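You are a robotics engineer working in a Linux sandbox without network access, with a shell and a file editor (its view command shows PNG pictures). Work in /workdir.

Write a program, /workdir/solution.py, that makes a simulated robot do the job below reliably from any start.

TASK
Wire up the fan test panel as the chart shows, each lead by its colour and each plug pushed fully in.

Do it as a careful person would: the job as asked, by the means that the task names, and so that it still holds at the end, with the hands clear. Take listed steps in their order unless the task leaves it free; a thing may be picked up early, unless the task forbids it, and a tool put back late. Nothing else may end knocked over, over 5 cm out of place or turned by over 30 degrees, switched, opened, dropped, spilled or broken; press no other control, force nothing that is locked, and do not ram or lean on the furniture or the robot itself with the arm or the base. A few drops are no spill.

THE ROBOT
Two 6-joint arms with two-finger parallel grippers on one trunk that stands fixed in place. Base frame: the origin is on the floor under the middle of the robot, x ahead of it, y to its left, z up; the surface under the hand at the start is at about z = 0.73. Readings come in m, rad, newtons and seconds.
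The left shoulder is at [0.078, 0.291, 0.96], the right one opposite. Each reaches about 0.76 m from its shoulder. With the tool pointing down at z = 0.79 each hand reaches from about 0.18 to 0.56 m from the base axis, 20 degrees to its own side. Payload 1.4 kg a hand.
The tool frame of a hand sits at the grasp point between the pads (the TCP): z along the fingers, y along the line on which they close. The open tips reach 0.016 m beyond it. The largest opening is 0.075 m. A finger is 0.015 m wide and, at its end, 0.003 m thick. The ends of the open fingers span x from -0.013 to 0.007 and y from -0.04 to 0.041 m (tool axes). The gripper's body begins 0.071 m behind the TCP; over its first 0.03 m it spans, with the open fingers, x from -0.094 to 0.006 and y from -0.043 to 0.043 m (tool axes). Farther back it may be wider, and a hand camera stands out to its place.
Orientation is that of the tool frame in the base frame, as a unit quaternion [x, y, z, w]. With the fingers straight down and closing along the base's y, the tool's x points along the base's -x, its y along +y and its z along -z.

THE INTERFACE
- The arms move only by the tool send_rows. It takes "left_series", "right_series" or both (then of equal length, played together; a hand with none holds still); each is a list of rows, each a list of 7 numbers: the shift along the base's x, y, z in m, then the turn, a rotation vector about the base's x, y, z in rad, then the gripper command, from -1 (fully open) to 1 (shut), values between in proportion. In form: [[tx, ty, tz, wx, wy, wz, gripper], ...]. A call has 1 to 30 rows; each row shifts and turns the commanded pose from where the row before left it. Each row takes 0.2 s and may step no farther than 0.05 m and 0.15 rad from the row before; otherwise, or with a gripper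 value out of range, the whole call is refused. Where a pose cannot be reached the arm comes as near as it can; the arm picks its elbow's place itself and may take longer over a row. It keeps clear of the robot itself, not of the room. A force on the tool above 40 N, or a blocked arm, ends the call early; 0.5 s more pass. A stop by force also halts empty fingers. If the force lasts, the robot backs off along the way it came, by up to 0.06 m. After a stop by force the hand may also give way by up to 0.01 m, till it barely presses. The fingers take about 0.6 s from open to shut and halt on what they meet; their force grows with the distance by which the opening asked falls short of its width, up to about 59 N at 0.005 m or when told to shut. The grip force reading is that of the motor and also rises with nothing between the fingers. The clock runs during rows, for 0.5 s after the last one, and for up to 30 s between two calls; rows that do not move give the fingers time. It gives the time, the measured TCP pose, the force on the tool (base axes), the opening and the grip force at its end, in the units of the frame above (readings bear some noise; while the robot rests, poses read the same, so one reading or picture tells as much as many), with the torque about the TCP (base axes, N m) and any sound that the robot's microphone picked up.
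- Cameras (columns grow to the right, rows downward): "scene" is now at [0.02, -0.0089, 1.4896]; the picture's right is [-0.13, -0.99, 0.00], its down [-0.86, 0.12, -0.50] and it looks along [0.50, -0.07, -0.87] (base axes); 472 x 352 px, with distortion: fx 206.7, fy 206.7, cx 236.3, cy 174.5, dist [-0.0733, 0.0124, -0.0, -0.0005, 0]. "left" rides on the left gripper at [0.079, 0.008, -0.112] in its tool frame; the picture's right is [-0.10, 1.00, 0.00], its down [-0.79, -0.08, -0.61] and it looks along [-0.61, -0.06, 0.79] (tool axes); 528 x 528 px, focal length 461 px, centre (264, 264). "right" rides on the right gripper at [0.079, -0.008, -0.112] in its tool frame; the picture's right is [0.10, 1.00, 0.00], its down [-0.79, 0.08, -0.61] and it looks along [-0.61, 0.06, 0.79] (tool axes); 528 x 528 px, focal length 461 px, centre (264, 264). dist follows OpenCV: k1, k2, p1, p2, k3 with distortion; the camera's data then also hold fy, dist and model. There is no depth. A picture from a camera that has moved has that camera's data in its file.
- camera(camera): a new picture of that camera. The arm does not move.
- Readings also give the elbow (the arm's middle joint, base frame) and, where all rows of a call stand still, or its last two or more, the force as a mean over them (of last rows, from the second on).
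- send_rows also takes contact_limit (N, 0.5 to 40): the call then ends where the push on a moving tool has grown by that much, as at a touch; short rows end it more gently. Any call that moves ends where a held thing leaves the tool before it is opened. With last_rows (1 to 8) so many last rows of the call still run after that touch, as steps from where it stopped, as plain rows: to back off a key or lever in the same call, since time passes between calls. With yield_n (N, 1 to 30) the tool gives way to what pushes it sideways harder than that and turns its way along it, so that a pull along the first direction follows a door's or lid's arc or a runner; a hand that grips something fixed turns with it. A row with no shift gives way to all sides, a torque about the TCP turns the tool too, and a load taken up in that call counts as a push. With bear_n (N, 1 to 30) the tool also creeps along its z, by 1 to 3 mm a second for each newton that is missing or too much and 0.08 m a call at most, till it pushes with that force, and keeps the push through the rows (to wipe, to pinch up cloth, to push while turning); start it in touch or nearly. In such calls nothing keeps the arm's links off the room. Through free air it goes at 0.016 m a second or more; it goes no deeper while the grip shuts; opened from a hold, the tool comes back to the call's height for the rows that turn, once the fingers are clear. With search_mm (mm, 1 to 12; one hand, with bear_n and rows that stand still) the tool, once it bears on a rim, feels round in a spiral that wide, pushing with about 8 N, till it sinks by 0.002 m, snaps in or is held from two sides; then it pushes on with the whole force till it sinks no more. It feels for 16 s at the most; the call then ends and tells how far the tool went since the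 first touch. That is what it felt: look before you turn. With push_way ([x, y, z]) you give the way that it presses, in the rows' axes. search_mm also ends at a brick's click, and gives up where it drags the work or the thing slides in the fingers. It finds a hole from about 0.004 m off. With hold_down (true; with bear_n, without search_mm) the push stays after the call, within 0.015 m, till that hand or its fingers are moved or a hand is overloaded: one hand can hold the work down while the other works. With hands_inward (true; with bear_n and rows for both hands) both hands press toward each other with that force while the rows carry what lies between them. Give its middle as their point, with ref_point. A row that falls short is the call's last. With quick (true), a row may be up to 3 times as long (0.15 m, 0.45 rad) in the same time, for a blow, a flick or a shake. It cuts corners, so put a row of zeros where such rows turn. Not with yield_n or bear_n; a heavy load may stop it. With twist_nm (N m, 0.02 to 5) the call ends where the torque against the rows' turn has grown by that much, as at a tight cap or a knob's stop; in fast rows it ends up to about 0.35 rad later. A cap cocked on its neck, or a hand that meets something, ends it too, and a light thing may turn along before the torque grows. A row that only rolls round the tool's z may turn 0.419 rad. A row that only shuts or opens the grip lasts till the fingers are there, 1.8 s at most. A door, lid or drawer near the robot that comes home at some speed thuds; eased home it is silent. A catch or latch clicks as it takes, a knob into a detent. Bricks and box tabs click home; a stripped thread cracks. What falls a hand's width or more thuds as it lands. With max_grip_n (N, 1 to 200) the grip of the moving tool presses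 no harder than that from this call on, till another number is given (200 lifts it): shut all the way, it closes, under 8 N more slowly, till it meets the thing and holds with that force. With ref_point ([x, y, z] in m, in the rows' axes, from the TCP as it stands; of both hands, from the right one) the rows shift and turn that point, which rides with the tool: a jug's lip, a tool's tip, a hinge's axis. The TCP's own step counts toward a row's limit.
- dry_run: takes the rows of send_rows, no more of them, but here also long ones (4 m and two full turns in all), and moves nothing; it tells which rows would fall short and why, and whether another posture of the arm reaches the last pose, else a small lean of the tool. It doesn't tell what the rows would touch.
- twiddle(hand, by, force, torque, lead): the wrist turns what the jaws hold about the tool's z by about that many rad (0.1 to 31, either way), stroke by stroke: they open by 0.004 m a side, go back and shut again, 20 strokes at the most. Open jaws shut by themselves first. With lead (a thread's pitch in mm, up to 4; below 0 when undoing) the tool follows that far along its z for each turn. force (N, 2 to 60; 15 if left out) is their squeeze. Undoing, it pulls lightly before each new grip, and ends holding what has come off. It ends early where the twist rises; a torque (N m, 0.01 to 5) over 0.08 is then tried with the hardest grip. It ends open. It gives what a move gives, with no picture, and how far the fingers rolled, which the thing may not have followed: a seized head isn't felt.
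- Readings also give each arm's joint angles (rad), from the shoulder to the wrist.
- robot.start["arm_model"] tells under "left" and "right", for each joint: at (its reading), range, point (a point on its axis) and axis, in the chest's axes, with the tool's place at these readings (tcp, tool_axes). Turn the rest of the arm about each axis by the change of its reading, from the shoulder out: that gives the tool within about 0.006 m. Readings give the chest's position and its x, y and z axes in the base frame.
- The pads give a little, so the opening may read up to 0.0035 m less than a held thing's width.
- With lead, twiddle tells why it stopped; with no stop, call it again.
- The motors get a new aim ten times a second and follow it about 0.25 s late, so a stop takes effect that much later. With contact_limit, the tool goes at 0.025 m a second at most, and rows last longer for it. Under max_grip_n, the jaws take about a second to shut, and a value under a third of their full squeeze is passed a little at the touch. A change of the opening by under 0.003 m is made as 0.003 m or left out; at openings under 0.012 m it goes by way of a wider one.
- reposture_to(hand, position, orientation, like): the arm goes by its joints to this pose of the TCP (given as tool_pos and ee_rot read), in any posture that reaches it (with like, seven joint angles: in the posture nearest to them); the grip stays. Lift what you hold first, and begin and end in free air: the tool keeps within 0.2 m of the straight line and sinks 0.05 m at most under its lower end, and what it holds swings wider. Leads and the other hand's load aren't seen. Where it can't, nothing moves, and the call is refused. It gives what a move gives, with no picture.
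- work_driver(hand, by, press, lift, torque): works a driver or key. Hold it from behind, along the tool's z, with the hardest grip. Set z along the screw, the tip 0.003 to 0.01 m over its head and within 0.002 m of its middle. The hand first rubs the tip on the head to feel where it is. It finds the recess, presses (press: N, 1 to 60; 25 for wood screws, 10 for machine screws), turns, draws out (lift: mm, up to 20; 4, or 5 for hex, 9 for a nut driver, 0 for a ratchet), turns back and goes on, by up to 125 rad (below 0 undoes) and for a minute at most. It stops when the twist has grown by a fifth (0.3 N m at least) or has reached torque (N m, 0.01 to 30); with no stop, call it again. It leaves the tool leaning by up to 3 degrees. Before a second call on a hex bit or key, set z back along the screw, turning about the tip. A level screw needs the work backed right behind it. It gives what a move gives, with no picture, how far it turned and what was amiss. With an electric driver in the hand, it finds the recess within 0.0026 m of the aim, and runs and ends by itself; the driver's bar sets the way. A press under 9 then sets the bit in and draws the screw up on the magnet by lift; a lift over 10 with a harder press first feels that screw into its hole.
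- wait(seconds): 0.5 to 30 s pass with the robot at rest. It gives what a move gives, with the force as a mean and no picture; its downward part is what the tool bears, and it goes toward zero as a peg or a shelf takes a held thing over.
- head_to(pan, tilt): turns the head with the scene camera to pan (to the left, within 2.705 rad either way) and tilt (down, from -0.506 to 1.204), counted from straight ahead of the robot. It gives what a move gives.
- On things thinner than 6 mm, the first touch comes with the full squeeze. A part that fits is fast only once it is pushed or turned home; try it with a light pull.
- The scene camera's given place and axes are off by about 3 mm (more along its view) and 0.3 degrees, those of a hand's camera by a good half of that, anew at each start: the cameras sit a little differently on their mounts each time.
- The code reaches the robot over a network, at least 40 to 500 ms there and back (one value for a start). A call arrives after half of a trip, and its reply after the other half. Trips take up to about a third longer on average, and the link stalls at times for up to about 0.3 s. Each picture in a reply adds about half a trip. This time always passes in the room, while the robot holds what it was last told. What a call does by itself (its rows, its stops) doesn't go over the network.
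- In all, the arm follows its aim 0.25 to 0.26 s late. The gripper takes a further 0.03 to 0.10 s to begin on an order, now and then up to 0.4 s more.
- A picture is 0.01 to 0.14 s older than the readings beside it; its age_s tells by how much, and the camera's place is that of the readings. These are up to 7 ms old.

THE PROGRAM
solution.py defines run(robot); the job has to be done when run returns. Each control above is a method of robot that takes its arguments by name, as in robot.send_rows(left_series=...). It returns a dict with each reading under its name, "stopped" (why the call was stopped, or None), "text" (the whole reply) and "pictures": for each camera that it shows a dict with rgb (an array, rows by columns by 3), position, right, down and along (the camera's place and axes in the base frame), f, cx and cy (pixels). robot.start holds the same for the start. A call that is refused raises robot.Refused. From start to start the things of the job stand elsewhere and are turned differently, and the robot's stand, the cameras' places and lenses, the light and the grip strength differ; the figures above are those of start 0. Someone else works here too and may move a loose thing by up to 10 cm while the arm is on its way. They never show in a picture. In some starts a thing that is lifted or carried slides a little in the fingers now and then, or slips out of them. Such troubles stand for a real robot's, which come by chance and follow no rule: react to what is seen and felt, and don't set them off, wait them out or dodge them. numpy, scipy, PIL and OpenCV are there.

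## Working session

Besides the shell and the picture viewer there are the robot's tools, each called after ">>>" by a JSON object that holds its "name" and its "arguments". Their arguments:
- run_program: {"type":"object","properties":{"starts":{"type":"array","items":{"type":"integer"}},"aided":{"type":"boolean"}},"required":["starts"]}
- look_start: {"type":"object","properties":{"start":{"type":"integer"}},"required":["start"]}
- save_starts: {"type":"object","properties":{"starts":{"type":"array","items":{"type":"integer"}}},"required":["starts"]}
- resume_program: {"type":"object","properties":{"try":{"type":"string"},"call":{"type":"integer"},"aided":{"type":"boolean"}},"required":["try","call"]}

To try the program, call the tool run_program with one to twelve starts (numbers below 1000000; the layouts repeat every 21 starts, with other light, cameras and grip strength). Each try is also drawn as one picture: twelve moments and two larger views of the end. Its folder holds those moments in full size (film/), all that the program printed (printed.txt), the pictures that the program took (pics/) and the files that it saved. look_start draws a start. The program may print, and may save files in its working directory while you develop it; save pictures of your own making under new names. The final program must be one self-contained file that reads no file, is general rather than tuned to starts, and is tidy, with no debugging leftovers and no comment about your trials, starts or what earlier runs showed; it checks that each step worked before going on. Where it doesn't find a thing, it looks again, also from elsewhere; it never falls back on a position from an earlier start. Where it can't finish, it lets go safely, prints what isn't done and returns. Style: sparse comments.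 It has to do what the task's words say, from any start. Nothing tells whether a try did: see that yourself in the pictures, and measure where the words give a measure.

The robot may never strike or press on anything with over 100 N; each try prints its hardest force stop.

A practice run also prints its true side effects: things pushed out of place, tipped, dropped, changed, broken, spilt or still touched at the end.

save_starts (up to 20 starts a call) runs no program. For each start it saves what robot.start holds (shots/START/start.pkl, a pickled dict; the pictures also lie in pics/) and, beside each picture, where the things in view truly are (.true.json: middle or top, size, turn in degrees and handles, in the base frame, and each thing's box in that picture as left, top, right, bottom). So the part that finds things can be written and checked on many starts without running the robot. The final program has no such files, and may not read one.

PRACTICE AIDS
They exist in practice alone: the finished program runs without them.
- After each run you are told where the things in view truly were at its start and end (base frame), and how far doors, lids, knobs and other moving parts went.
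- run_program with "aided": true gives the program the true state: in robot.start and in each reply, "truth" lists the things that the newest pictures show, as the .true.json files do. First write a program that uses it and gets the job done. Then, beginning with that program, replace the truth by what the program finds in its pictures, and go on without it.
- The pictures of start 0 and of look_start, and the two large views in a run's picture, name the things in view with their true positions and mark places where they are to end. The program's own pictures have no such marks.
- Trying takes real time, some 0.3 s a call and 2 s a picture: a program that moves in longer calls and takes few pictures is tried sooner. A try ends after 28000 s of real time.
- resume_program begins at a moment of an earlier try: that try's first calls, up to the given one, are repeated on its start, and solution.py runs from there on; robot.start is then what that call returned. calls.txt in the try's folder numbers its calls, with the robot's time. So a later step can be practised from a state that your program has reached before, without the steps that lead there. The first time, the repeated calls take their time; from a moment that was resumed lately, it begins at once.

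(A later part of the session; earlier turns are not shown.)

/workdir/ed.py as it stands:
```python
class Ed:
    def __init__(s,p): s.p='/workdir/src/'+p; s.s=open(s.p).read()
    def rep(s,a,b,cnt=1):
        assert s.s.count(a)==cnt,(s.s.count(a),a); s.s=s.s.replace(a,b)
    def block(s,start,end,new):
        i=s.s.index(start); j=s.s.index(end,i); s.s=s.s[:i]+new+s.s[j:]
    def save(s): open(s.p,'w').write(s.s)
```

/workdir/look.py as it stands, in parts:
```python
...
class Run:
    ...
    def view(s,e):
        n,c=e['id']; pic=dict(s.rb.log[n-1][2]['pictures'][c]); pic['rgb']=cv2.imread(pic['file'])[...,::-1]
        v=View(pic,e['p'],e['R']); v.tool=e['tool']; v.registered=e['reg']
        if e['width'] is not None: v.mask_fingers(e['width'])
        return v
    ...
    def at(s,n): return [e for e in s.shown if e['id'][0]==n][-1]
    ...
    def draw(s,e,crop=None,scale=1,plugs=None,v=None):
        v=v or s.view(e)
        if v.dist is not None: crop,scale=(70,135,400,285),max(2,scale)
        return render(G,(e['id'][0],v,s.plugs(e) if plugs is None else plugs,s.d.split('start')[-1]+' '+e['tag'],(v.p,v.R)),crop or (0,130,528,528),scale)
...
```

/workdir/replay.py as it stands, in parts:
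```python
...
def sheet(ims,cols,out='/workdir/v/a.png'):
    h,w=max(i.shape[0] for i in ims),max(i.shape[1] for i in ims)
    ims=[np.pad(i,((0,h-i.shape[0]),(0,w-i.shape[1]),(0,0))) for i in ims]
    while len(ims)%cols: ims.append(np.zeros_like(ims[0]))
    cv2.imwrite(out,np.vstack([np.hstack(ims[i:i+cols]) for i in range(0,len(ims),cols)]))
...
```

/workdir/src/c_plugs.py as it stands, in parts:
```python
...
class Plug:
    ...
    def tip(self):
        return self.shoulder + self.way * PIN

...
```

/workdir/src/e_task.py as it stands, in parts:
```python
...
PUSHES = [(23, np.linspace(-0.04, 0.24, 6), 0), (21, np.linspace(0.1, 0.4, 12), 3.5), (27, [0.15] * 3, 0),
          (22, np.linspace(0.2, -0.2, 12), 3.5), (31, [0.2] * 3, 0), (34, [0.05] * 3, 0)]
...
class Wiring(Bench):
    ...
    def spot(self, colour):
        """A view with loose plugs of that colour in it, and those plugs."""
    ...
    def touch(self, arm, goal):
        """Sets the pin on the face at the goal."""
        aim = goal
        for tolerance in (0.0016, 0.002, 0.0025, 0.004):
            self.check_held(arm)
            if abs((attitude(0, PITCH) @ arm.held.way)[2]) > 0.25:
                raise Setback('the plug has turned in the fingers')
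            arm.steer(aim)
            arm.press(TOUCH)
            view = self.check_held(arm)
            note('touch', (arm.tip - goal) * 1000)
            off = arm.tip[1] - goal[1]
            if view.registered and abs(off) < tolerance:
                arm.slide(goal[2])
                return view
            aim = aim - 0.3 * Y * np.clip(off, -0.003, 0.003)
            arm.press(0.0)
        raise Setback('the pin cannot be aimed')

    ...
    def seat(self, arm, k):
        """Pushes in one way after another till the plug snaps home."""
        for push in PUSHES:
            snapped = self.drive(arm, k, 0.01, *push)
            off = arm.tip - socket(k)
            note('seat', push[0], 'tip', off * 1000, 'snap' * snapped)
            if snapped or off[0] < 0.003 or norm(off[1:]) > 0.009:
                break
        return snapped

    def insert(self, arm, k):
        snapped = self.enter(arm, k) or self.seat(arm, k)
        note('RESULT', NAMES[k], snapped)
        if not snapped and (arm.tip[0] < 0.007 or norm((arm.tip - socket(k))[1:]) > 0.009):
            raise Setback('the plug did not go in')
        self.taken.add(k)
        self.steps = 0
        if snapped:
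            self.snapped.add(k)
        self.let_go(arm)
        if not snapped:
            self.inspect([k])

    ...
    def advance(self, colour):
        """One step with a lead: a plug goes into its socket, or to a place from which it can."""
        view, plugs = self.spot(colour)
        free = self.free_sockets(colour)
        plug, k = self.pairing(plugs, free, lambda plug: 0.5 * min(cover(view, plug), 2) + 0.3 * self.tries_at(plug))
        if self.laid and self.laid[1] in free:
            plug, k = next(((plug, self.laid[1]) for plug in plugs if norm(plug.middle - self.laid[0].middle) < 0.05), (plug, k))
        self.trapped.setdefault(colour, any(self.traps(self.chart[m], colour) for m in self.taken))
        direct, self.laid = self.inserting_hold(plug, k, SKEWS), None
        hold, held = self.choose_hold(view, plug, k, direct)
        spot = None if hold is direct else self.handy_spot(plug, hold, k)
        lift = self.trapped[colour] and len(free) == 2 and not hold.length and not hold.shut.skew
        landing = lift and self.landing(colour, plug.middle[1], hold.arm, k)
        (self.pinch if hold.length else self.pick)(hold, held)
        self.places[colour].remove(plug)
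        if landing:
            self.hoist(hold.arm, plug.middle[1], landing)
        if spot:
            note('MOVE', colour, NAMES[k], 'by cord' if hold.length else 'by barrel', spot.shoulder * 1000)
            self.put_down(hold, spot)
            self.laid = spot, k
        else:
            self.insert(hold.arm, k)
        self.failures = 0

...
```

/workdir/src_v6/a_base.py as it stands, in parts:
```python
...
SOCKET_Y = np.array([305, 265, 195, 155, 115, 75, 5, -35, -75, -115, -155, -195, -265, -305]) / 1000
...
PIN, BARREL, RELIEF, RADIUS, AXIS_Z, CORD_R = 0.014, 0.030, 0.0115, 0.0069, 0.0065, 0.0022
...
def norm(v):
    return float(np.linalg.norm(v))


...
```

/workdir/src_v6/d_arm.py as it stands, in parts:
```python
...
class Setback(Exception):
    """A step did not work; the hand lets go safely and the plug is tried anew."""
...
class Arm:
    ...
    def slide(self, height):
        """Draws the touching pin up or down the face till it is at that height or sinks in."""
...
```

```bash
cd /workdir && W=150 sh seg.sh 024_start37 80 112 | grep -v ' look ' | head -70; cat seg.sh
```

```text
 #80 camera t=None 
 #81 send_rows t=111.9 
 right at [-118.34 -144.13 85.46] lag [-3.21 -12.1 2.9 -6.11 9.8 7.8 ] F [5.3 6.7 -0.6] w 12.400 
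 #82 send_rows t=113.1 
 right at [-108.32 -223.09 84.96] lag [-0.58 -10.7 -0.62 4.79 12.21 14.42] F [5.4 5.6 -1.4] w 12.400 
 #83 send_rows t=114.6 
 right at [-84.51 -301.61 64.65] lag [-6.74 14.75 -18.72 -3.26 -6.96 -7.56] F [-5.3 -1.7 1.2] w 12.400 
 #84 send_rows t=115.6 
 right at [-53.17 -305.5 55.25] lag [-7.64 13.62 -12.98 11.63 -7.81 -5.9 ] F [-5.7 -2.2 1.3] w 12.400 
 #85 camera t=None 
SLID [-3.98 0.92 5.61]
steer [-5.94 4.03 2.15] error [-5.25 -6.25]
 #86 send_rows t=116.9 
 right at [-48.16 -307.34 51.42] lag [-5.69 14.57 -12.74 11.24 5.12 -3.88] F [-6.2 -3.1 2.3] w 12.400 
steer [-5.91 -1.92 -3.82] error [0.64 -0.18]
 #87 send_rows t=117.6 
 right at [-48.26 -307.02 51.22] lag [-5.38 14.57 -13.83 13.18 -3.89 -3.85] F [-0.2 0.7 0.1] w 12.400 
steer [-6.01 -1.51 -4.03] error [0.21 -0.03]
 #88 send_rows t=118.8 
 right at [-31.76 -306.3 60.09] lag [4.08 14.97 -2.68 65.87 -17.35 -2.03] F [-6.1 -1.5 1.4] w 12.400 
 #89 camera t=None 
touch [9.62 -0.65 7.06]
slide 9.623 7.058
 #90 send_rows t=120.2 
 right at [-32.62 -305.2 59.06] lag [4. 18.39 -2.04 65.06 -17.37 -1.97] F [-5.4 -1.3 1.9] w 12.400 
slide 10.074 6.900
 #91 send_rows t=121.0 
 right at [-32.72 -305.33 58.8 ] lag [3.95 21.76 -2.14 65.09 -17.31 0.01] F [-8.7 -3.5 1.2] w 12.400 
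slide 9.961 6.615
 #92 send_rows t=121.7 
 right at [-32.57 -305.69 58.43] lag [4.86 24.82 -2.68 66.51 -17.78 -1.83] F [-7.1 -1.3 1.6] w 12.300 
slide 10.116 6.251
 #93 send_rows t=122.5 
 right at [-32.64 -305.69 57.33] lag [4.6 24.51 1.88 61.57 -17.55 -1.96] F [-8.1 -3. 0.6] w 12.300 
slide 10.000 4.976
 #94 send_rows t=123.2 
 right at [-32.63 -305.68 56.14] lag [4.36 25.44 1.19 65.1 -17.53 -1.93] F [-6.1 -1.2 1.6] w 12.300 
slide 10.014 3.782
 #95 send_rows t=124.0 
 right at [-32.67 -305.74 54.85] lag [4.64 25.91 1.4 67.13 -17.67 -1.9 ] F [-4.3 -0.4 2.4] w 12.300 
 #96 send_rows t=126.8 
 right at [-32.17 -305.73 59.18] lag [1.94 -0.91 3.12 7.92 1.2 1.77] F [3.5 2.5 -0.6] w 12.300 
test B touched 9.964 tip [8.59 0.35 0.7 ] False
 #97 send_rows t=128.6 stopped in row 7 (right hand): the force on the tool passed its limit at 40 N (the readings are from after the stop); the comma
TROUBLE stopped in row 7 (right hand): the force on the tool passed its limit at 40 N (the readings are from after the stop); the commanded pose is no
 #98 reposture_to t=129.4 
 right at [-35.11 -310.68 56.93] lag [-0.65 0.17 -12.32 15.69 0.2 -0.02] F [2.6 1.5 -1.2] w 12.300 
seat 23 tip [5.04 -4.96 -3.01] 
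 #99 send_rows t=134.0 
 right at [-31.79 -310.52 54.7 ] lag [9.41 -13.28 15.36 -25.14 0.07 1.28] F [2.2 1.2 -1.3] w 12.300 
seat 21 tip [8.49 -4.94 -4.96] 
 #100 send_rows t=135.8 stopped in row 7 (right hand): the force on the tool passed its limit at 40 N (the readings are from after the stop); the comm
TROUBLE stopped in row 7 (right hand): the force on the tool passed its limit at 40 N (the readings are from after the stop); the commanded pose is no
 #101 reposture_to t=136.5 
 right at [-36.8 -316.82 52.52] lag [-1.65 0.21 -1.41 3.4 -3.11 -0. ] F [-0.3 -0.3 -0.6] w 12.300 
seat 27 tip [3.05 -11.66 -8.09] 
RESULT B False
SETBACK the plug did not go in
 #102 send_rows t=138.1 
 right at [-117.13 -314.04 23.27] lag [-2.16 15.22 17.23 -6.64 5.97 -0.07] F [1. -0.1 2.8] w 12.200 
 #103 send_rows t=139.3 
 right at [-116.79 -313.92 23.66] lag [0.99 1.67 -0.11 1. -0.37 0.08] F [-1.5 -1.1 1. ] w 24.300 
 #104 send_rows t=140.9 
 right at [-138.55 -314.09 93.85] lag [-0.19 -13.15 -11.52 7.54 0.27 0.52] F [3.2 1.8 -3.5] w 24.200 
 #105 send_rows t=142.6 
 right at [-168.55 -313.89 163.82] lag [-6.99 14.81 -15.36 6.1 -6.35 -6.63] F [-6.3 -2.3 -1.3] w 75.000 
 #106 camera t=None 
found black [-110.33 -310.42 6.52 -56.24 0.96]
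PLAN black [-102. -322.89 6.52] -56.242 B try 3 cover 0.256
HOLD right 0.593 0.000 None
# seg.sh RUN LO HI
awk -v lo=$2 -v hi=$3 '/^ +#[0-9]+ /{n=substr($1,2)+0} n>=lo&&n<=hi' runs/$1/notes.txt | grep -v -E '^(fits|reached|held|(left|right) look)' | sed -e 's/  */ /g' -e 's/\[ /[/g' | cut -c1-${W:-170}
```

```bash
cd /workdir && grep -h '^touch' runs/016_*/notes.txt runs/024_*/notes.txt | tr -d '[]' | awk '{x=$2;z=$4; if (x>4 && (z>3.5||z<-3.5)) print; n++} END{print n}' | sort -k2 -n | head -30; cat > g90.py <<'E'
from look import *
ims=[]
for name,n in (('024_start35',374),('024_start35',378),('024_start35',380),('024_start37',80),('024_start37',85),('024_start37',89)):
    r=Run(name); e=r.at(n); ims.append(r.draw(e,(130,130,400,400),2))
sheet(ims,3)
E
python3 g90.py
```

```text
527
touch  4.68 -1.42  3.51
touch 5.13 0.31 3.58
touch 5.41 0.38 5.9 
touch  6.56 -1.19  3.95
touch 6.72 1.95 3.8 
touch 6.85 2.43 3.63
touch  8.19  0.38 13.48
touch 9.06 2.17 7.78
touch 9.19 3.14 7.57
touch 9.26 0.98 6.2 
touch  9.3  -1.87  7.04
touch  9.62 -0.65  7.06
touch 11.24  3.63 11.93
touch 12.09  3.87  7.85
touch 12.47  0.25  8.17
touch 12.84  1.29  8.85
touch 12.86  5.17 18.69
touch 13.22 -0.79  9.74
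touch 18.99 -1.   18.7 
```

View /workdir/v/a.png

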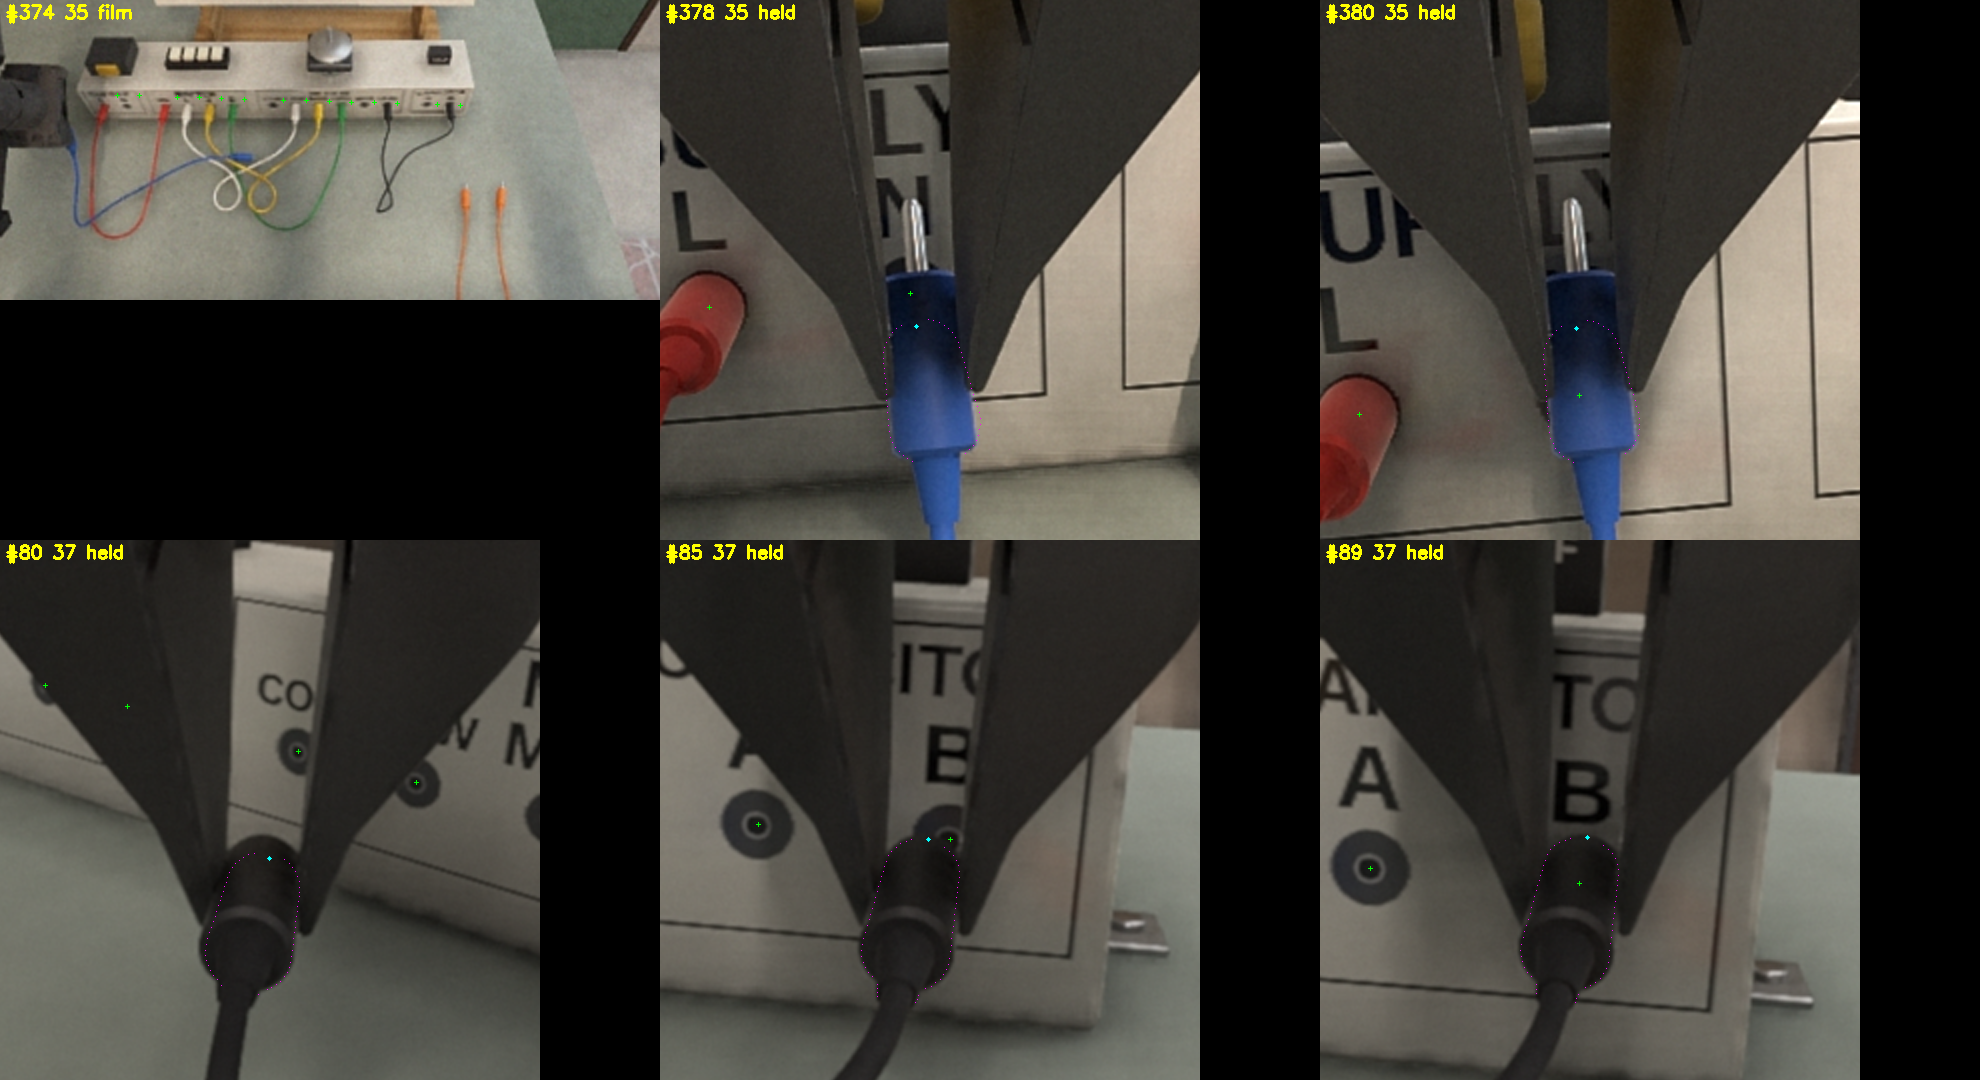

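```bash
cd /workdir && cat > g91.py <<'E'
import glob,sys,collections
c=collections.Counter(); long=[]
for d in sorted(sum((glob.glob('runs/'+g) for g in sys.argv[1:]),[])):
    seq=[];n=0
    for l in open(d+'/notes.txt'):
        w=l.split()
        if not w: continue
        if w[0][0]=='#': n=int(w[0][1:])
        if w[0]=='seat': seq.append((w[1],l.split('[')[1].split(']')[0].split(),'snap' in l))
        elif w[0] in('RESULT','PLAN','gaps','SETBACK','pull') and seq:
            c[len(seq),seq[-1][2]]+=1
            if len(seq)>2: long.append('%s #%d '%(d[5:].replace('_start','/'),n)+' '.join('%s:%.0f,%.0f,%.0f%s'%(f,*map(float,t),'!'*s) for f,t,s in seq))
            seq=[]
print(sorted(c.items())); print('\n'.join(long))
E
python3 g91.py '016_*' '024_*'
```

```text
[((1, False), 1), ((1, True), 258), ((2, False), 2), ((2, True), 25), ((3, False), 2), ((3, True), 8), ((4, True), 2), ((5, False), 6), ((5, True), 3), ((6, False), 2)]
016/10 #317 23:11,2,0 27:12,2,2 31:13,-0,2 34:14,1,2 34:16,-0,0!
016/14 #150 23:8,-1,3 27:8,-2,3 31:9,-2,4 34:9,-1,5 34:9,-1,5
016/14 #514 23:9,-0,2 27:9,-1,3 31:9,-1,3 34:9,-2,4 34:9,-2,4
016/14 #686 26:10,-1,3 31:10,-1,4 34:10,-1,5 26:14,-1,4!
016/2 #130 23:9,-2,2 27:9,-1,2 31:11,-1,3 34:11,-0,4 34:12,-0,3
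016/2 #165 23:10,-0,0 27:10,0,0 31:11,1,3 34:11,1,3 34:11,0,3
016/2 #282 23:9,-0,1 27:8,0,1 31:13,1,1!
016/2 #433 23:8,1,2 27:7,1,3 31:9,2,3 34:10,1,4 34:10,2,5
016/2 #544 26:11,0,1 31:11,0,3 34:11,0,3 26:13,-0,-1! 26:14,0,2!
016/2 #570 26:12,1,1 31:11,0,2 34:12,1,3
024/21 #37 23:11,1,-2 21:11,2,-2 27:13,2,-2!
024/21 #166 23:9,-2,-0 21:9,-1,0 27:11,-1,-0 22:13,-1,0!
024/22 #237 23:12,2,-1 21:12,2,-1 27:16,2,-1!
024/23 #67 23:10,-1,3 21:11,-0,1 27:14,0,1!
024/28 #304 23:7,-1,1 21:10,-1,-0 27:13,-2,-1!
024/29 #332 23:9,0,-1 21:9,0,-2 27:11,1,-1 22:11,-0,-0 31:13,0,-0!
024/32 #194 23:5,-3,-2 21:6,-2,-3 27:5,-1,-2 22:5,-2,-2 31:5,-2,-2 34:10,-2,8
024/35 #396 23:11,-1,5 21:14,-1,5 27:10,-2,4 22:9,-2,5 31:6,-2,15
024/37 #101 23:5,-5,-3 21:8,-5,-5 27:3,-12,-8
024/39 #135 23:3,-0,-0 21:5,-0,-0 27:4,0,-1 22:4,1,-1 31:4,0,0 34:5,0,6
024/40 #573 23:9,-2,-1 21:10,-1,-0 27:15,-1,1!
024/40 #817 23:9,-1,2 21:9,-0,-0 27:13,1,-1!
024/40 #880 23:9,-2,1 21:11,-3,-1 27:15,-3,-1!
```

```bash
cd /workdir && cat > x9.py <<'E'
from ed import Ed
e=Ed('e_task.py')
e.rep("""            off = arm.tip[1] - goal[1]
            if view.registered and abs(off) < tolerance:
                arm.slide(goal[2])
                return view
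            aim = aim - 0.3 * Y * np.clip(off, -0.003, 0.003)
""","""            depth, aside, up = arm.tip - goal
            if min(depth, abs(up)) > 0.0055:
                raise Setback('the pin is not where it seems to be')
            if view.registered and abs(aside) < tolerance:
                arm.slide(goal[2])
                return view
            aim = aim - 0.3 * Y * np.clip(aside, -0.003, 0.003)
""")
e.rep("""        for push in PUSHES:
""","""        for count, push in enumerate(PUSHES):
""")
e.rep("off[0] < 0.003 or norm","off[0] < 0.003 + 0.0009 * count or norm")
e.rep("""    def insert(self, arm, k):
""","""    def insert(self, arm, k):
        self.laid = np.array([-0.11, SOCKET_Y[k], AXIS_Z]), k
""")
e.rep("norm(plug.middle - self.laid[0].middle) < 0.05","norm(plug.middle - self.laid[0]) < 0.05")
e.rep("self.laid = spot, k","self.laid = spot.middle, k")
e.save()
E
python3 x9.py && python3 undefined.py; python3 build.py && cat harness.py
```

```text
undefined set()
unknown attrs set()
unused {'__getattr__'}
1993 lines


import pickle as _pickle, traceback as _tb
_notes, _run, _CAP = [], run, 1100
def note(*a):
    _notes.append(' '.join(np.array2string(np.asarray(x), precision=2, suppress_small=True, max_line_width=200) if isinstance(x, np.ndarray) else '%.3f' % x if isinstance(x, float) else str(x) for x in a))
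_shown, _count = [], [0]
def show(view, *plugs, tag=''):
    _shown.append(dict(n=_count[0], id=view.id, p=view.p, R=view.R, tool=view.tool, width=getattr(view, 'width', None), reg=view.registered, tag=tag,
                       plugs=[(p.colour, p.shoulder, p.way, p.score) for p in plugs if p is not None]))
_init, _mask = View.__init__, View.mask_fingers
def _tagged(self, picture, *a):
    _init(self, picture, *a); self.id = picture.get('id')
def _masked(self, width):
    _mask(self, width); self.width = width
View.__init__, View.mask_fingers = _tagged, _masked
class _Recorder:
    def __init__(s, robot): s.robot, s.start, s.Refused, s.log = robot, robot.start, robot.Refused, []
    def __getattr__(s, name):
        def call(**k):
            if len(s.log) >= _CAP: raise RuntimeError('cap')
            try: r = getattr(s.robot, name)(**k)
            except s.Refused as e:
                s.log.append((name, k, str(e))); note('#%d %s REFUSED %s' % (len(s.log), name, e)); raise
            _count[0] = len(s.log) + 1
            for c, p in r.get('pictures', {}).items(): p['id'] = (_count[0], c)
            s.log.append((name, k, {**r, 'pictures': {c: {a: b for a, b in p.items() if a != 'rgb'} for c, p in r.get('pictures', {}).items()}}))
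            note('   #%d %s t=%s %s' % (len(s.log), name, r.get('time'), r.get('stopped') or ''))
            return r
        return call
def run(robot):
    rec = _Recorder(robot)
    try: _run(rec)
    except Exception: print(_tb.format_exc()); note(_tb.format_exc())
    _pickle.dump((robot.start, rec.log), open('log.pkl', 'wb'))
    _pickle.dump(_shown, open('shown.pkl', 'wb'))
    open('notes.txt', 'w').write('\n'.join(_notes) + '\n')
```

>>> {"name": "run_program", "arguments": {"starts": [24,25,26,27,30,31,34,36,41,49,50,61]}}

```text
start 24: the program ran to its end; ended at 712 s after 457 calls; force stops 0; side effects: none; picture: runs/025_start24/film.png
truly, at the start (base frame, m): yellow test lead middle [0.383, 0.489, 0.733]; yellow test plug middle [0.482, 0.547, 0.736], turned -52.0 degrees; yellow test plug middle [0.524, 0.494, 0.736], turned -52.0 degrees; red test lead middle [0.334, 0.416, 0.733]; red test plug middle [0.468, 0.433, 0.736], turned -97.0 degrees; red test plug middle [0.459, 0.366, 0.736], turned -97.0 degrees; green test lead middle [0.312, 0.274, 0.733]; green test plug middle [0.446, 0.288, 0.736], turned -99.0 degrees; green test plug middle [0.436, 0.221, 0.736], turned -99.0 degrees; black test lead middle [0.365, 0.157, 0.733]; black test plug middle [0.5, 0.167, 0.736], turned -100.0 degrees; black test plug middle [0.488, 0.1, 0.736], turned -100.0 degrees; white test lead middle [0.304, -0.026, 0.733]; white test plug middle [0.42, 0.042, 0.736], turned -74.0 degrees; white test plug middle [0.439, -0.023, 0.736], turned -74.0 degrees; blue test lead middle [0.294, -0.182, 0.735]
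truly, at the end (base frame, m): yellow test lead middle [0.431, 0.18, 0.76]; yellow test plug middle [0.536, 0.265, 0.772], turned -90.0 degrees; yellow test plug middle [0.536, 0.075, 0.772], turned 89.0 degrees; red test lead middle [0.409, 0.397, 0.751]; red test plug middle [0.536, 0.455, 0.772], turned -90.0 degrees; red test plug middle [0.536, 0.345, 0.772], turned -90.0 degrees; green test lead middle [0.419, 0.153, 0.751]; green test plug middle [0.536, 0.225, 0.772], turned -90.0 degrees; green test plug middle [0.536, 0.035, 0.772], turned -91.0 degrees; black test lead middle [0.424, -0.051, 0.752]; black test plug middle [0.536, -0.045, 0.772], turned -90.0 degrees; black test plug middle [0.536, -0.155, 0.772], turned -90.0 degrees; white test lead middle [0.418, 0.193, 0.748]; white test plug middle [0.536, 0.305, 0.772], turned -89.0 degrees; white test plug middle [0.536, 0.115, 0.772], turned -90.0 degrees; blue test lead middle [0.44, 0.286, 0.767]
All leads are wired.

start 25: the program ran to its end; ended at 736 s after 457 calls; force stops 1, the hardest at 40 N; side effects: none; picture: runs/025_start25/film.png
truly, at the start (base frame, m): yellow test lead middle [0.266, 0.446, 0.734]; yellow test plug middle [0.401, 0.449, 0.736], turned -102.0 degrees; yellow test plug middle [0.384, 0.38, 0.736], turned -103.0 degrees; red test lead middle [0.336, 0.348, 0.733]; red test plug middle [0.463, 0.309, 0.736], turned -123.0 degrees; red test plug middle [0.431, 0.248, 0.736], turned -123.0 degrees; green test lead middle [0.343, 0.19, 0.733]; green test plug middle [0.478, 0.193, 0.736], turned -103.0 degrees; green test plug middle [0.462, 0.127, 0.736], turned -103.0 degrees; black test lead middle [0.339, 0.081, 0.733]; black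 test plug middle [0.473, 0.063, 0.736], turned -112.0 degrees; black test plug middle [0.447, 0.0, 0.736], turned -112.0 degrees; white test lead middle [0.314, -0.094, 0.734]; white test plug middle [0.433, -0.046, 0.736], turned -85.0 degrees; white test plug middle [0.453, -0.106, 0.737], turned -86.0 degrees; blue test lead middle [0.328, -0.132, 0.733]
truly, at the end (base frame, m): yellow test lead middle [0.442, 0.051, 0.766]; yellow test plug middle [0.536, 0.165, 0.772], turned -90.0 degrees; yellow test plug middle [0.536, -0.025, 0.772], turned 90.0 degrees; red test lead middle [0.409, 0.296, 0.75]; red test plug middle [0.536, 0.355, 0.772], turned -90.0 degrees; red test plug middle [0.536, 0.245, 0.772], turned -90.0 degrees; green test lead middle [0.42, 0.049, 0.748]; green test plug middle [0.536, 0.125, 0.772], turned -90.0 degrees; green test plug middle [0.536, -0.065, 0.772], turned -91.0 degrees; black test lead middle [0.409, -0.198, 0.75]; black test plug middle [0.536, -0.145, 0.772], turned -90.0 degrees; black test plug middle [0.536, -0.255, 0.772], turned -90.0 degrees; white test lead middle [0.422, 0.084, 0.749]; white test plug middle [0.536, 0.205, 0.772], turned -90.0 degrees; white test plug middle [0.536, 0.015, 0.772], turned -90.0 degrees; blue test lead middle [0.459, 0.192, 0.763]
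All leads are wired.

start 26: the program ran to its end; ended at 791 s after 529 calls; force stops 0; side effects: none; picture: runs/025_start26/film.png
truly, at the start (base frame, m): yellow test lead middle [0.259, 0.522, 0.733]; yellow test plug middle [0.393, 0.536, 0.736], turned -98.0 degrees; yellow test plug middle [0.383, 0.469, 0.736], turned -98.0 degrees; red test lead middle [0.238, 0.308, 0.732]; red test plug middle [0.372, 0.33, 0.736], turned -95.0 degrees; red test plug middle [0.363, 0.263, 0.736], turned -95.0 degrees; green test lead middle [0.346, 0.338, 0.733]; green test plug middle [0.476, 0.372, 0.736], turned -90.0 degrees; green test plug middle [0.477, 0.304, 0.736], turned -90.0 degrees; black test lead middle [0.337, 0.198, 0.733]; black test plug middle [0.47, 0.219, 0.736], turned -96.0 degrees; black test plug middle [0.464, 0.151, 0.736], turned -96.0 degrees; white test lead middle [0.339, -0.019, 0.733]; white test plug middle [0.433, 0.082, 0.736], turned -55.0 degrees; white test plug middle [0.463, 0.02, 0.736], turned -56.0 degrees; blue test lead middle [0.292, -0.109, 0.734]
truly, at the end (base frame, m): yellow test lead middle [0.497, 0.146, 0.754]; yellow test plug middle [0.536, 0.265, 0.772], turned -89.0 degrees; yellow test plug middle [0.536, 0.075, 0.772], turned -90.0 degrees; red test lead middle [0.445, 0.333, 0.756]; red test plug middle [0.536, 0.455, 0.772], turned -89.0 degrees; red test plug middle [0.536, 0.345, 0.772], turned -90.0 degrees; green test lead middle [0.424, 0.139, 0.75]; green test plug middle [0.536, 0.225, 0.772], turned -90.0 degrees; green test plug middle [0.536, 0.035, 0.772], turned 125.0 degrees; black test lead middle [0.422, -0.109, 0.762]; black test plug middle [0.536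, -0.045, 0.772], turned -90.0 degrees; black test plug middle [0.536, -0.155, 0.772], turned 89.0 degrees; white test lead middle [0.451, 0.153, 0.753]; white test plug middle [0.536, 0.305, 0.772], turned -89.0 degrees; white test plug middle [0.536, 0.115, 0.772], turned -90.0 degrees; blue test lead middle [0.423, 0.286, 0.75]
All leads are wired.

start 27: the program ran to its end; ended at 750 s after 449 calls; force stops 1, the hardest at 44 N; side effects: none; picture: runs/025_start27/film.png
truly, at the start (base frame, m): yellow test lead middle [0.388, 0.541, 0.733]; yellow test plug middle [0.516, 0.499, 0.736], turned -123.0 degrees; yellow test plug middle [0.479, 0.442, 0.736], turned -123.0 degrees; red test lead middle [0.271, 0.214, 0.733]; red test plug middle [0.367, 0.308, 0.736], turned -60.0 degrees; red test plug middle [0.401, 0.249, 0.736], turned -60.0 degrees; green test lead middle [0.368, 0.161, 0.733]; green test plug middle [0.479, 0.238, 0.736], turned -70.0 degrees; green test plug middle [0.502, 0.175, 0.736], turned -70.0 degrees; black test lead middle [0.336, 0.057, 0.733]; black test plug middle [0.488, 0.082, 0.736], turned -83.0 degrees; black test plug middle [0.44, 0.013, 0.736], turned -91.0 degrees; white test lead middle [0.341, -0.057, 0.733]; white test plug middle [0.471, -0.021, 0.736], turned -85.0 degrees; white test plug middle [0.472, -0.087, 0.736], turned -91.0 degrees; blue test lead middle [0.304, -0.097, 0.734]
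truly, at the end (base frame, m): yellow test lead middle [0.435, 0.064, 0.763]; yellow test plug middle [0.536, 0.165, 0.772], turned -90.0 degrees; yellow test plug middle [0.536, -0.025, 0.772], turned 89.0 degrees; red test lead middle [0.409, 0.304, 0.751]; red test plug middle [0.536, 0.355, 0.772], turned -90.0 degrees; red test plug middle [0.536, 0.245, 0.772], turned -90.0 degrees; green test lead middle [0.418, 0.051, 0.752]; green test plug middle [0.536, 0.125, 0.772], turned -90.0 degrees; green test plug middle [0.536, -0.065, 0.772], turned -91.0 degrees; black test lead middle [0.419, -0.198, 0.754]; black test plug middle [0.536, -0.145, 0.772], turned -90.0 degrees; black test plug middle [0.536, -0.255, 0.772], turned -90.0 degrees; white test lead middle [0.418, 0.09, 0.75]; white test plug middle [0.536, 0.205, 0.772], turned -90.0 degrees; white test plug middle [0.536, 0.015, 0.772], turned -90.0 degrees; blue test lead middle [0.463, 0.188, 0.765]
All leads are wired.

start 30: the program ran to its end; ended at 601 s after 434 calls; force stops 0; side effects: none; picture: runs/025_start30/film.png
truly, at the start (base frame, m): yellow test lead middle [0.278, 0.407, 0.734]; yellow test plug middle [0.407, 0.433, 0.736], turned -90.0 degrees; yellow test plug middle [0.41, 0.377, 0.736], turned -91.0 degrees; red test lead middle [0.304, 0.317, 0.734]; red test plug middle [0.443, 0.31, 0.736], turned -104.0 degrees; red test plug middle [0.416, 0.251, 0.736], turned -105.0 degrees; green test lead middle [0.269, 0.238, 0.734]; green test plug middle [0.389, 0.188, 0.736], turned -128.0 degrees; green test plug middle [0.36, 0.135, 0.736], turned -125.0 degrees; black test lead middle [0.27, 0.07, 0.733]; black test plug middle [0.404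, 0.067, 0.736], turned -106.0 degrees; black test plug middle [0.386, 0.002, 0.736], turned -106.0 degrees; white test lead middle [0.311, -0.052, 0.733]; white test plug middle [0.446, -0.054, 0.736], turned -105.0 degrees; white test plug middle [0.428, -0.119, 0.736], turned -105.0 degrees; blue test lead middle [0.308, -0.215, 0.733]
truly, at the end (base frame, m): yellow test lead middle [0.395, 0.059, 0.757]; yellow test plug middle [0.486, 0.165, 0.772], turned -90.0 degrees; yellow test plug middle [0.486, -0.025, 0.772], turned -90.0 degrees; red test lead middle [0.404, 0.231, 0.75]; red test plug middle [0.486, 0.355, 0.772], turned -89.0 degrees; red test plug middle [0.486, 0.245, 0.772], turned -90.0 degrees; green test lead middle [0.37, 0.049, 0.749]; green test plug middle [0.486, 0.125, 0.772], turned -90.0 degrees; green test plug middle [0.486, -0.065, 0.772], turned -90.0 degrees; black test lead middle [0.359, -0.198, 0.749]; black test plug middle [0.486, -0.145, 0.772], turned -90.0 degrees; black test plug middle [0.486, -0.255, 0.772], turned -90.0 degrees; white test lead middle [0.366, 0.1, 0.747]; white test plug middle [0.486, 0.205, 0.772], turned -90.0 degrees; white test plug middle [0.486, 0.015, 0.772], turned -90.0 degrees; blue test lead middle [0.405, 0.193, 0.762]
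All leads are wired.

start 31: the program ran to its end; ended at 646 s after 425 calls; force stops 0; side effects: none; picture: runs/025_start31/film.png
truly, at the start (base frame, m): yellow test lead middle [0.308, 0.44, 0.733]; yellow test plug middle [0.443, 0.441, 0.736], turned -104.0 degrees; yellow test plug middle [0.426, 0.375, 0.736], turned -104.0 degrees; red test lead middle [0.317, 0.209, 0.733]; red test plug middle [0.403, 0.313, 0.736], turned -54.0 degrees; red test plug middle [0.442, 0.258, 0.736], turned -54.0 degrees; green test lead middle [0.292, 0.136, 0.734]; green test plug middle [0.419, 0.183, 0.737], turned -82.0 degrees; green test plug middle [0.426, 0.116, 0.736], turned -85.0 degrees; black test lead middle [0.275, -0.049, 0.734]; black test plug middle [0.385, -0.001, 0.736], turned -93.0 degrees; black test plug middle [0.423, -0.071, 0.736], turned -86.0 degrees; white test lead middle [0.254, -0.065, 0.733]; white test plug middle [0.386, -0.037, 0.736], turned -92.0 degrees; white test plug middle [0.383, -0.105, 0.736], turned -92.0 degrees; blue test lead middle [0.275, -0.162, 0.733]
truly, at the end (base frame, m): yellow test lead middle [0.397, 0.091, 0.759]; yellow test plug middle [0.486, 0.165, 0.772], turned -90.0 degrees; yellow test plug middle [0.486, -0.025, 0.772], turned 64.0 degrees; red test lead middle [0.41, 0.225, 0.757]; red test plug middle [0.486, 0.355, 0.772], turned -89.0 degrees; red test plug middle [0.486, 0.245, 0.772], turned -90.0 degrees; green test lead middle [0.366, 0.044, 0.749]; green test plug middle [0.485, 0.125, 0.772], turned -90.0 degrees; green test plug middle [0.486, -0.065, 0.772], turned -91.0 degrees; black test lead middle [0.359, -0.197, 0.75]; black test plug middle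 [0.486, -0.145, 0.772], turned -90.0 degrees; black test plug middle [0.486, -0.255, 0.772], turned -90.0 degrees; white test lead middle [0.372, 0.083, 0.747]; white test plug middle [0.486, 0.205, 0.772], turned -89.0 degrees; white test plug middle [0.486, 0.015, 0.772], turned -90.0 degrees; blue test lead middle [0.402, 0.19, 0.762]
All leads are wired.

start 34: the program ran to its end; ended at 860 s after 604 calls; force stops 0; side effects: none; picture: runs/025_start34/film.png
truly, at the start (base frame, m): yellow test lead middle [0.347, 0.465, 0.733]; yellow test plug middle [0.481, 0.478, 0.736], turned -99.0 degrees; yellow test plug middle [0.471, 0.411, 0.736], turned -99.0 degrees; red test lead middle [0.304, 0.343, 0.733]; red test plug middle [0.436, 0.37, 0.736], turned -93.0 degrees; red test plug middle [0.433, 0.302, 0.736], turned -93.0 degrees; green test lead middle [0.344, 0.2, 0.734]; green test plug middle [0.467, 0.255, 0.736], turned -78.0 degrees; green test plug middle [0.479, 0.189, 0.736], turned -82.0 degrees; black test lead middle [0.323, 0.117, 0.734]; black test plug middle [0.449, 0.123, 0.736], turned -99.0 degrees; black test plug middle [0.453, 0.063, 0.736], turned -100.0 degrees; white test lead middle [0.33, -0.025, 0.733]; white test plug middle [0.464, -0.009, 0.736], turned -98.0 degrees; white test plug middle [0.454, -0.076, 0.736], turned -98.0 degrees; blue test lead middle [0.324, -0.167, 0.733]
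truly, at the end (base frame, m): yellow test lead middle [0.438, 0.112, 0.759]; yellow test plug middle [0.536, 0.215, 0.772], turned -89.0 degrees; yellow test plug middle [0.536, 0.025, 0.772], turned 89.0 degrees; red test lead middle [0.408, 0.35, 0.751]; red test plug middle [0.536, 0.405, 0.772], turned -89.0 degrees; red test plug middle [0.536, 0.295, 0.772], turned -90.0 degrees; green test lead middle [0.419, 0.104, 0.752]; green test plug middle [0.536, 0.175, 0.772], turned -90.0 degrees; green test plug middle [0.536, -0.014, 0.772], turned -91.0 degrees; black test lead middle [0.438, -0.096, 0.747]; black test plug middle [0.536, -0.095, 0.772], turned -90.0 degrees; black test plug middle [0.536, -0.205, 0.772], turned -90.0 degrees; white test lead middle [0.416, 0.147, 0.748]; white test plug middle [0.536, 0.255, 0.772], turned -89.0 degrees; white test plug middle [0.536, 0.065, 0.772], turned -90.0 degrees; blue test lead middle [0.428, 0.242, 0.757]
All leads are wired.

start 36: the program ran to its end; ended at 793 s after 480 calls; force stops 0; side effects: none; picture: runs/025_start36/film.png
truly, at the start (base frame, m): yellow test lead middle [0.386, 0.424, 0.733]; yellow test plug middle [0.508, 0.482, 0.736], turned -79.0 degrees; yellow test plug middle [0.521, 0.415, 0.736], turned -79.0 degrees; red test lead middle [0.309, 0.267, 0.733]; red test plug middle [0.428, 0.332, 0.736], turned -76.0 degrees; red test plug middle [0.444, 0.266, 0.736], turned -76.0 degrees; green test lead middle [0.354, 0.145, 0.733]; green test plug middle [0.469, 0.215, 0.736], turned -73.0 degrees; green test plug middle [0.488, 0.149, 0.736], turned -73.0 degrees; black test lead middle [0.284, 0.048, 0.734]; black test plug middle [0.416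, 0.092, 0.736], turned -86.0 degrees; black test plug middle [0.41, 0.03, 0.736], turned -81.0 degrees; white test lead middle [0.359, -0.037, 0.734]; white test plug middle [0.493, -0.033, 0.736], turned -102.0 degrees; white test plug middle [0.479, -0.101, 0.736], turned -104.0 degrees; blue test lead middle [0.284, -0.188, 0.733]
truly, at the end (base frame, m): yellow test lead middle [0.436, 0.063, 0.76]; yellow test plug middle [0.536, 0.165, 0.772], turned -90.0 degrees; yellow test plug middle [0.536, -0.025, 0.772], turned 89.0 degrees; red test lead middle [0.41, 0.297, 0.748]; red test plug middle [0.536, 0.355, 0.772], turned -90.0 degrees; red test plug middle [0.536, 0.245, 0.772], turned -90.0 degrees; green test lead middle [0.438, 0.028, 0.751]; green test plug middle [0.536, -0.065, 0.772], turned -91.0 degrees; green test plug middle [0.536, 0.125, 0.772], turned -89.0 degrees; black test lead middle [0.48, -0.124, 0.752]; black test plug middle [0.536, -0.145, 0.772], turned -90.0 degrees; black test plug middle [0.536, -0.255, 0.772], turned -91.0 degrees; white test lead middle [0.496, 0.052, 0.767]; white test plug middle [0.536, 0.204, 0.772], turned -88.0 degrees; white test plug middle [0.536, 0.015, 0.771], turned -92.0 degrees; blue test lead middle [0.466, 0.192, 0.765]
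All leads are wired.

start 41: the program ran to its end; ended at 930 s after 599 calls; force stops 2, the hardest at 40 N; side effects: none; picture: runs/025_start41/film.png
truly, at the start (base frame, m): yellow test lead middle [0.366, 0.483, 0.733]; yellow test plug middle [0.496, 0.516, 0.736], turned -91.0 degrees; yellow test plug middle [0.496, 0.448, 0.736], turned -91.0 degrees; red test lead middle [0.285, 0.308, 0.733]; red test plug middle [0.408, 0.363, 0.736], turned -81.0 degrees; red test plug middle [0.419, 0.296, 0.736], turned -81.0 degrees; green test lead middle [0.327, 0.158, 0.733]; green test plug middle [0.423, 0.248, 0.736], turned -63.0 degrees; green test plug middle [0.46, 0.191, 0.736], turned -61.0 degrees; black test lead middle [0.318, 0.096, 0.734]; black test plug middle [0.448, 0.112, 0.736], turned -92.0 degrees; black test plug middle [0.446, 0.052, 0.736], turned -99.0 degrees; white test lead middle [0.32, -0.045, 0.734]; white test plug middle [0.443, 0.01, 0.736], turned -82.0 degrees; white test plug middle [0.454, -0.057, 0.737], turned -82.0 degrees; blue test lead middle [0.354, -0.092, 0.733]
truly, at the end (base frame, m): yellow test lead middle [0.437, 0.111, 0.759]; yellow test plug middle [0.536, 0.215, 0.772], turned -90.0 degrees; yellow test plug middle [0.536, 0.025, 0.772], turned 90.0 degrees; red test lead middle [0.409, 0.348, 0.75]; red test plug middle [0.536, 0.405, 0.772], turned -90.0 degrees; red test plug middle [0.536, 0.295, 0.772], turned -90.0 degrees; green test lead middle [0.418, 0.101, 0.752]; green test plug middle [0.536, 0.175, 0.772], turned -90.0 degrees; green test plug middle [0.536, -0.015, 0.772], turned -91.0 degrees; black test lead middle [0.447, -0.1, 0.752]; black test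 plug middle [0.536, -0.095, 0.772], turned -90.0 degrees; black test plug middle [0.535, -0.205, 0.772], turned 90.0 degrees; white test lead middle [0.418, 0.14, 0.749]; white test plug middle [0.536, 0.255, 0.772], turned -89.0 degrees; white test plug middle [0.536, 0.065, 0.772], turned -90.0 degrees; blue test lead middle [0.446, 0.235, 0.761]
All leads are wired.

start 49: the program ran to its end; ended at 807 s after 546 calls; force stops 5, the hardest at 40 N; side effects: none; picture: runs/025_start49/film.png
truly, at the start (base frame, m): yellow test lead middle [0.313, 0.553, 0.733]; yellow test plug middle [0.435, 0.496, 0.736], turned -100.0 degrees; red test lead middle [0.262, 0.395, 0.733]; red test plug middle [0.394, 0.432, 0.736], turned -86.0 degrees; red test plug middle [0.391, 0.375, 0.736], turned -86.0 degrees; green test lead middle [0.354, 0.33, 0.733]; green test plug middle [0.483, 0.29, 0.736], turned -121.0 degrees; green test plug middle [0.447, 0.232, 0.736], turned -122.0 degrees; black test lead middle [0.333, 0.068, 0.733]; black test plug middle [0.466, 0.093, 0.736], turned -94.0 degrees; black test plug middle [0.461, 0.025, 0.736], turned -94.0 degrees; white test lead middle [0.336, 0.027, 0.734]; white test plug middle [0.466, 0.062, 0.736], turned -90.0 degrees; white test plug middle [0.466, -0.006, 0.736], turned -90.0 degrees; blue test lead middle [0.305, -0.073, 0.733]; blue test plug middle [0.436, -0.04, 0.736], turned -90.0 degrees
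truly, at the end (base frame, m): yellow test lead middle [0.439, 0.16, 0.758]; yellow test plug middle [0.536, 0.265, 0.772], turned -90.0 degrees; yellow test plug middle [0.536, 0.075, 0.772], turned 90.0 degrees; red test lead middle [0.409, 0.397, 0.749]; red test plug middle [0.536, 0.455, 0.772], turned -90.0 degrees; red test plug middle [0.536, 0.345, 0.772], turned -90.0 degrees; green test lead middle [0.414, 0.128, 0.751]; green test plug middle [0.536, 0.225, 0.772], turned -90.0 degrees; green test plug middle [0.536, 0.035, 0.772], turned -90.0 degrees; black test lead middle [0.469, -0.036, 0.754]; black test plug middle [0.536, -0.045, 0.772], turned -90.0 degrees; black test plug middle [0.536, -0.154, 0.772], turned -92.0 degrees; white test lead middle [0.506, 0.152, 0.764]; white test plug middle [0.536, 0.305, 0.772], turned 91.0 degrees; white test plug middle [0.536, 0.115, 0.772], turned -90.0 degrees; blue test lead middle [0.423, 0.283, 0.753]
All leads are wired.

start 50: the program ran to its end; ended at 657 s after 438 calls; force stops 2, the hardest at 40 N; side effects: none; picture: runs/025_start50/film.png
truly, at the start (base frame, m): yellow test lead middle [0.33, 0.394, 0.734]; yellow test plug middle [0.439, 0.475, 0.736], turned -67.0 degrees; yellow test plug middle [0.462, 0.415, 0.736], turned -67.0 degrees; red test lead middle [0.321, 0.335, 0.734]; red test plug middle [0.455, 0.316, 0.736], turned -109.0 degrees; red test plug middle [0.428, 0.255, 0.736], turned -114.0 degrees; green test lead middle [0.247, 0.116, 0.733]; green test plug middle [0.382, 0.114, 0.736], turned -106.0 degrees; green test plug middle [0.363, 0.048, 0.737], turned -106.0 degrees; black test lead middle [0.358, 0.039, 0.733]; black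 test plug middle [0.472, 0.111, 0.736], turned -72.0 degrees; black test plug middle [0.493, 0.046, 0.736], turned -72.0 degrees; white test lead middle [0.356, -0.097, 0.733]; white test plug middle [0.479, -0.042, 0.736], turned -80.0 degrees; white test plug middle [0.49, -0.109, 0.736], turned -80.0 degrees; blue test lead middle [0.286, -0.253, 0.733]
truly, at the end (base frame, m): yellow test lead middle [0.446, 0.09, 0.761]; yellow test plug middle [0.536, 0.165, 0.772], turned -90.0 degrees; yellow test plug middle [0.536, -0.024, 0.772], turned 88.0 degrees; red test lead middle [0.451, 0.229, 0.758]; red test plug middle [0.536, 0.354, 0.772], turned -88.0 degrees; red test plug middle [0.536, 0.245, 0.772], turned -90.0 degrees; green test lead middle [0.415, 0.027, 0.748]; green test plug middle [0.536, 0.125, 0.772], turned -90.0 degrees; green test plug middle [0.536, -0.065, 0.772], turned -90.0 degrees; black test lead middle [0.451, -0.141, 0.746]; black test plug middle [0.536, -0.145, 0.772], turned -90.0 degrees; black test plug middle [0.536, -0.255, 0.772], turned -90.0 degrees; white test lead middle [0.414, 0.11, 0.749]; white test plug middle [0.536, 0.205, 0.772], turned -90.0 degrees; white test plug middle [0.536, 0.015, 0.772], turned -90.0 degrees; blue test lead middle [0.49, 0.219, 0.778]
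All leads are wired.

start 61: the program ran to its end; ended at 935 s after 526 calls; force stops 0; side effects: none; picture: runs/025_start61/film.png
truly, at the start (base frame, m): yellow test lead middle [0.269, 0.593, 0.733]; yellow test plug middle [0.404, 0.594, 0.736], turned -104.0 degrees; yellow test plug middle [0.387, 0.528, 0.736], turned -104.0 degrees; red test lead middle [0.316, 0.444, 0.733]; red test plug middle [0.447, 0.473, 0.736], turned -92.0 degrees; red test plug middle [0.445, 0.405, 0.736], turned -92.0 degrees; green test lead middle [0.302, 0.349, 0.733]; green test plug middle [0.437, 0.343, 0.736], turned -107.0 degrees; green test plug middle [0.417, 0.278, 0.736], turned -107.0 degrees; black test lead middle [0.294, 0.171, 0.733]; black test plug middle [0.423, 0.213, 0.736], turned -87.0 degrees; black test plug middle [0.426, 0.145, 0.736], turned -87.0 degrees; white test lead middle [0.288, 0.051, 0.733]; white test plug middle [0.412, 0.106, 0.736], turned -81.0 degrees; white test plug middle [0.423, 0.038, 0.736], turned -81.0 degrees; blue test lead middle [0.37, -0.064, 0.733]
truly, at the end (base frame, m): yellow test lead middle [0.442, 0.206, 0.76]; yellow test plug middle [0.535, 0.315, 0.772], turned -90.0 degrees; yellow test plug middle [0.536, 0.125, 0.772], turned 89.0 degrees; red test lead middle [0.409, 0.45, 0.749]; red test plug middle [0.536, 0.505, 0.772], turned -90.0 degrees; red test plug middle [0.536, 0.395, 0.772], turned -90.0 degrees; green test lead middle [0.418, 0.201, 0.751]; green test plug middle [0.536, 0.275, 0.772], turned -90.0 degrees; green test plug middle [0.536, 0.085, 0.772], turned -91.0 degrees; black test lead middle [0.418, -0.059, 0.757]; black test plug middle [0.536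, 0.005, 0.772], turned -89.0 degrees; black test plug middle [0.536, -0.105, 0.772], turned 89.0 degrees; white test lead middle [0.418, 0.24, 0.749]; white test plug middle [0.536, 0.355, 0.772], turned -89.0 degrees; white test plug middle [0.536, 0.165, 0.772], turned -90.0 degrees; blue test lead middle [0.426, 0.333, 0.754]
All leads are wired.
```

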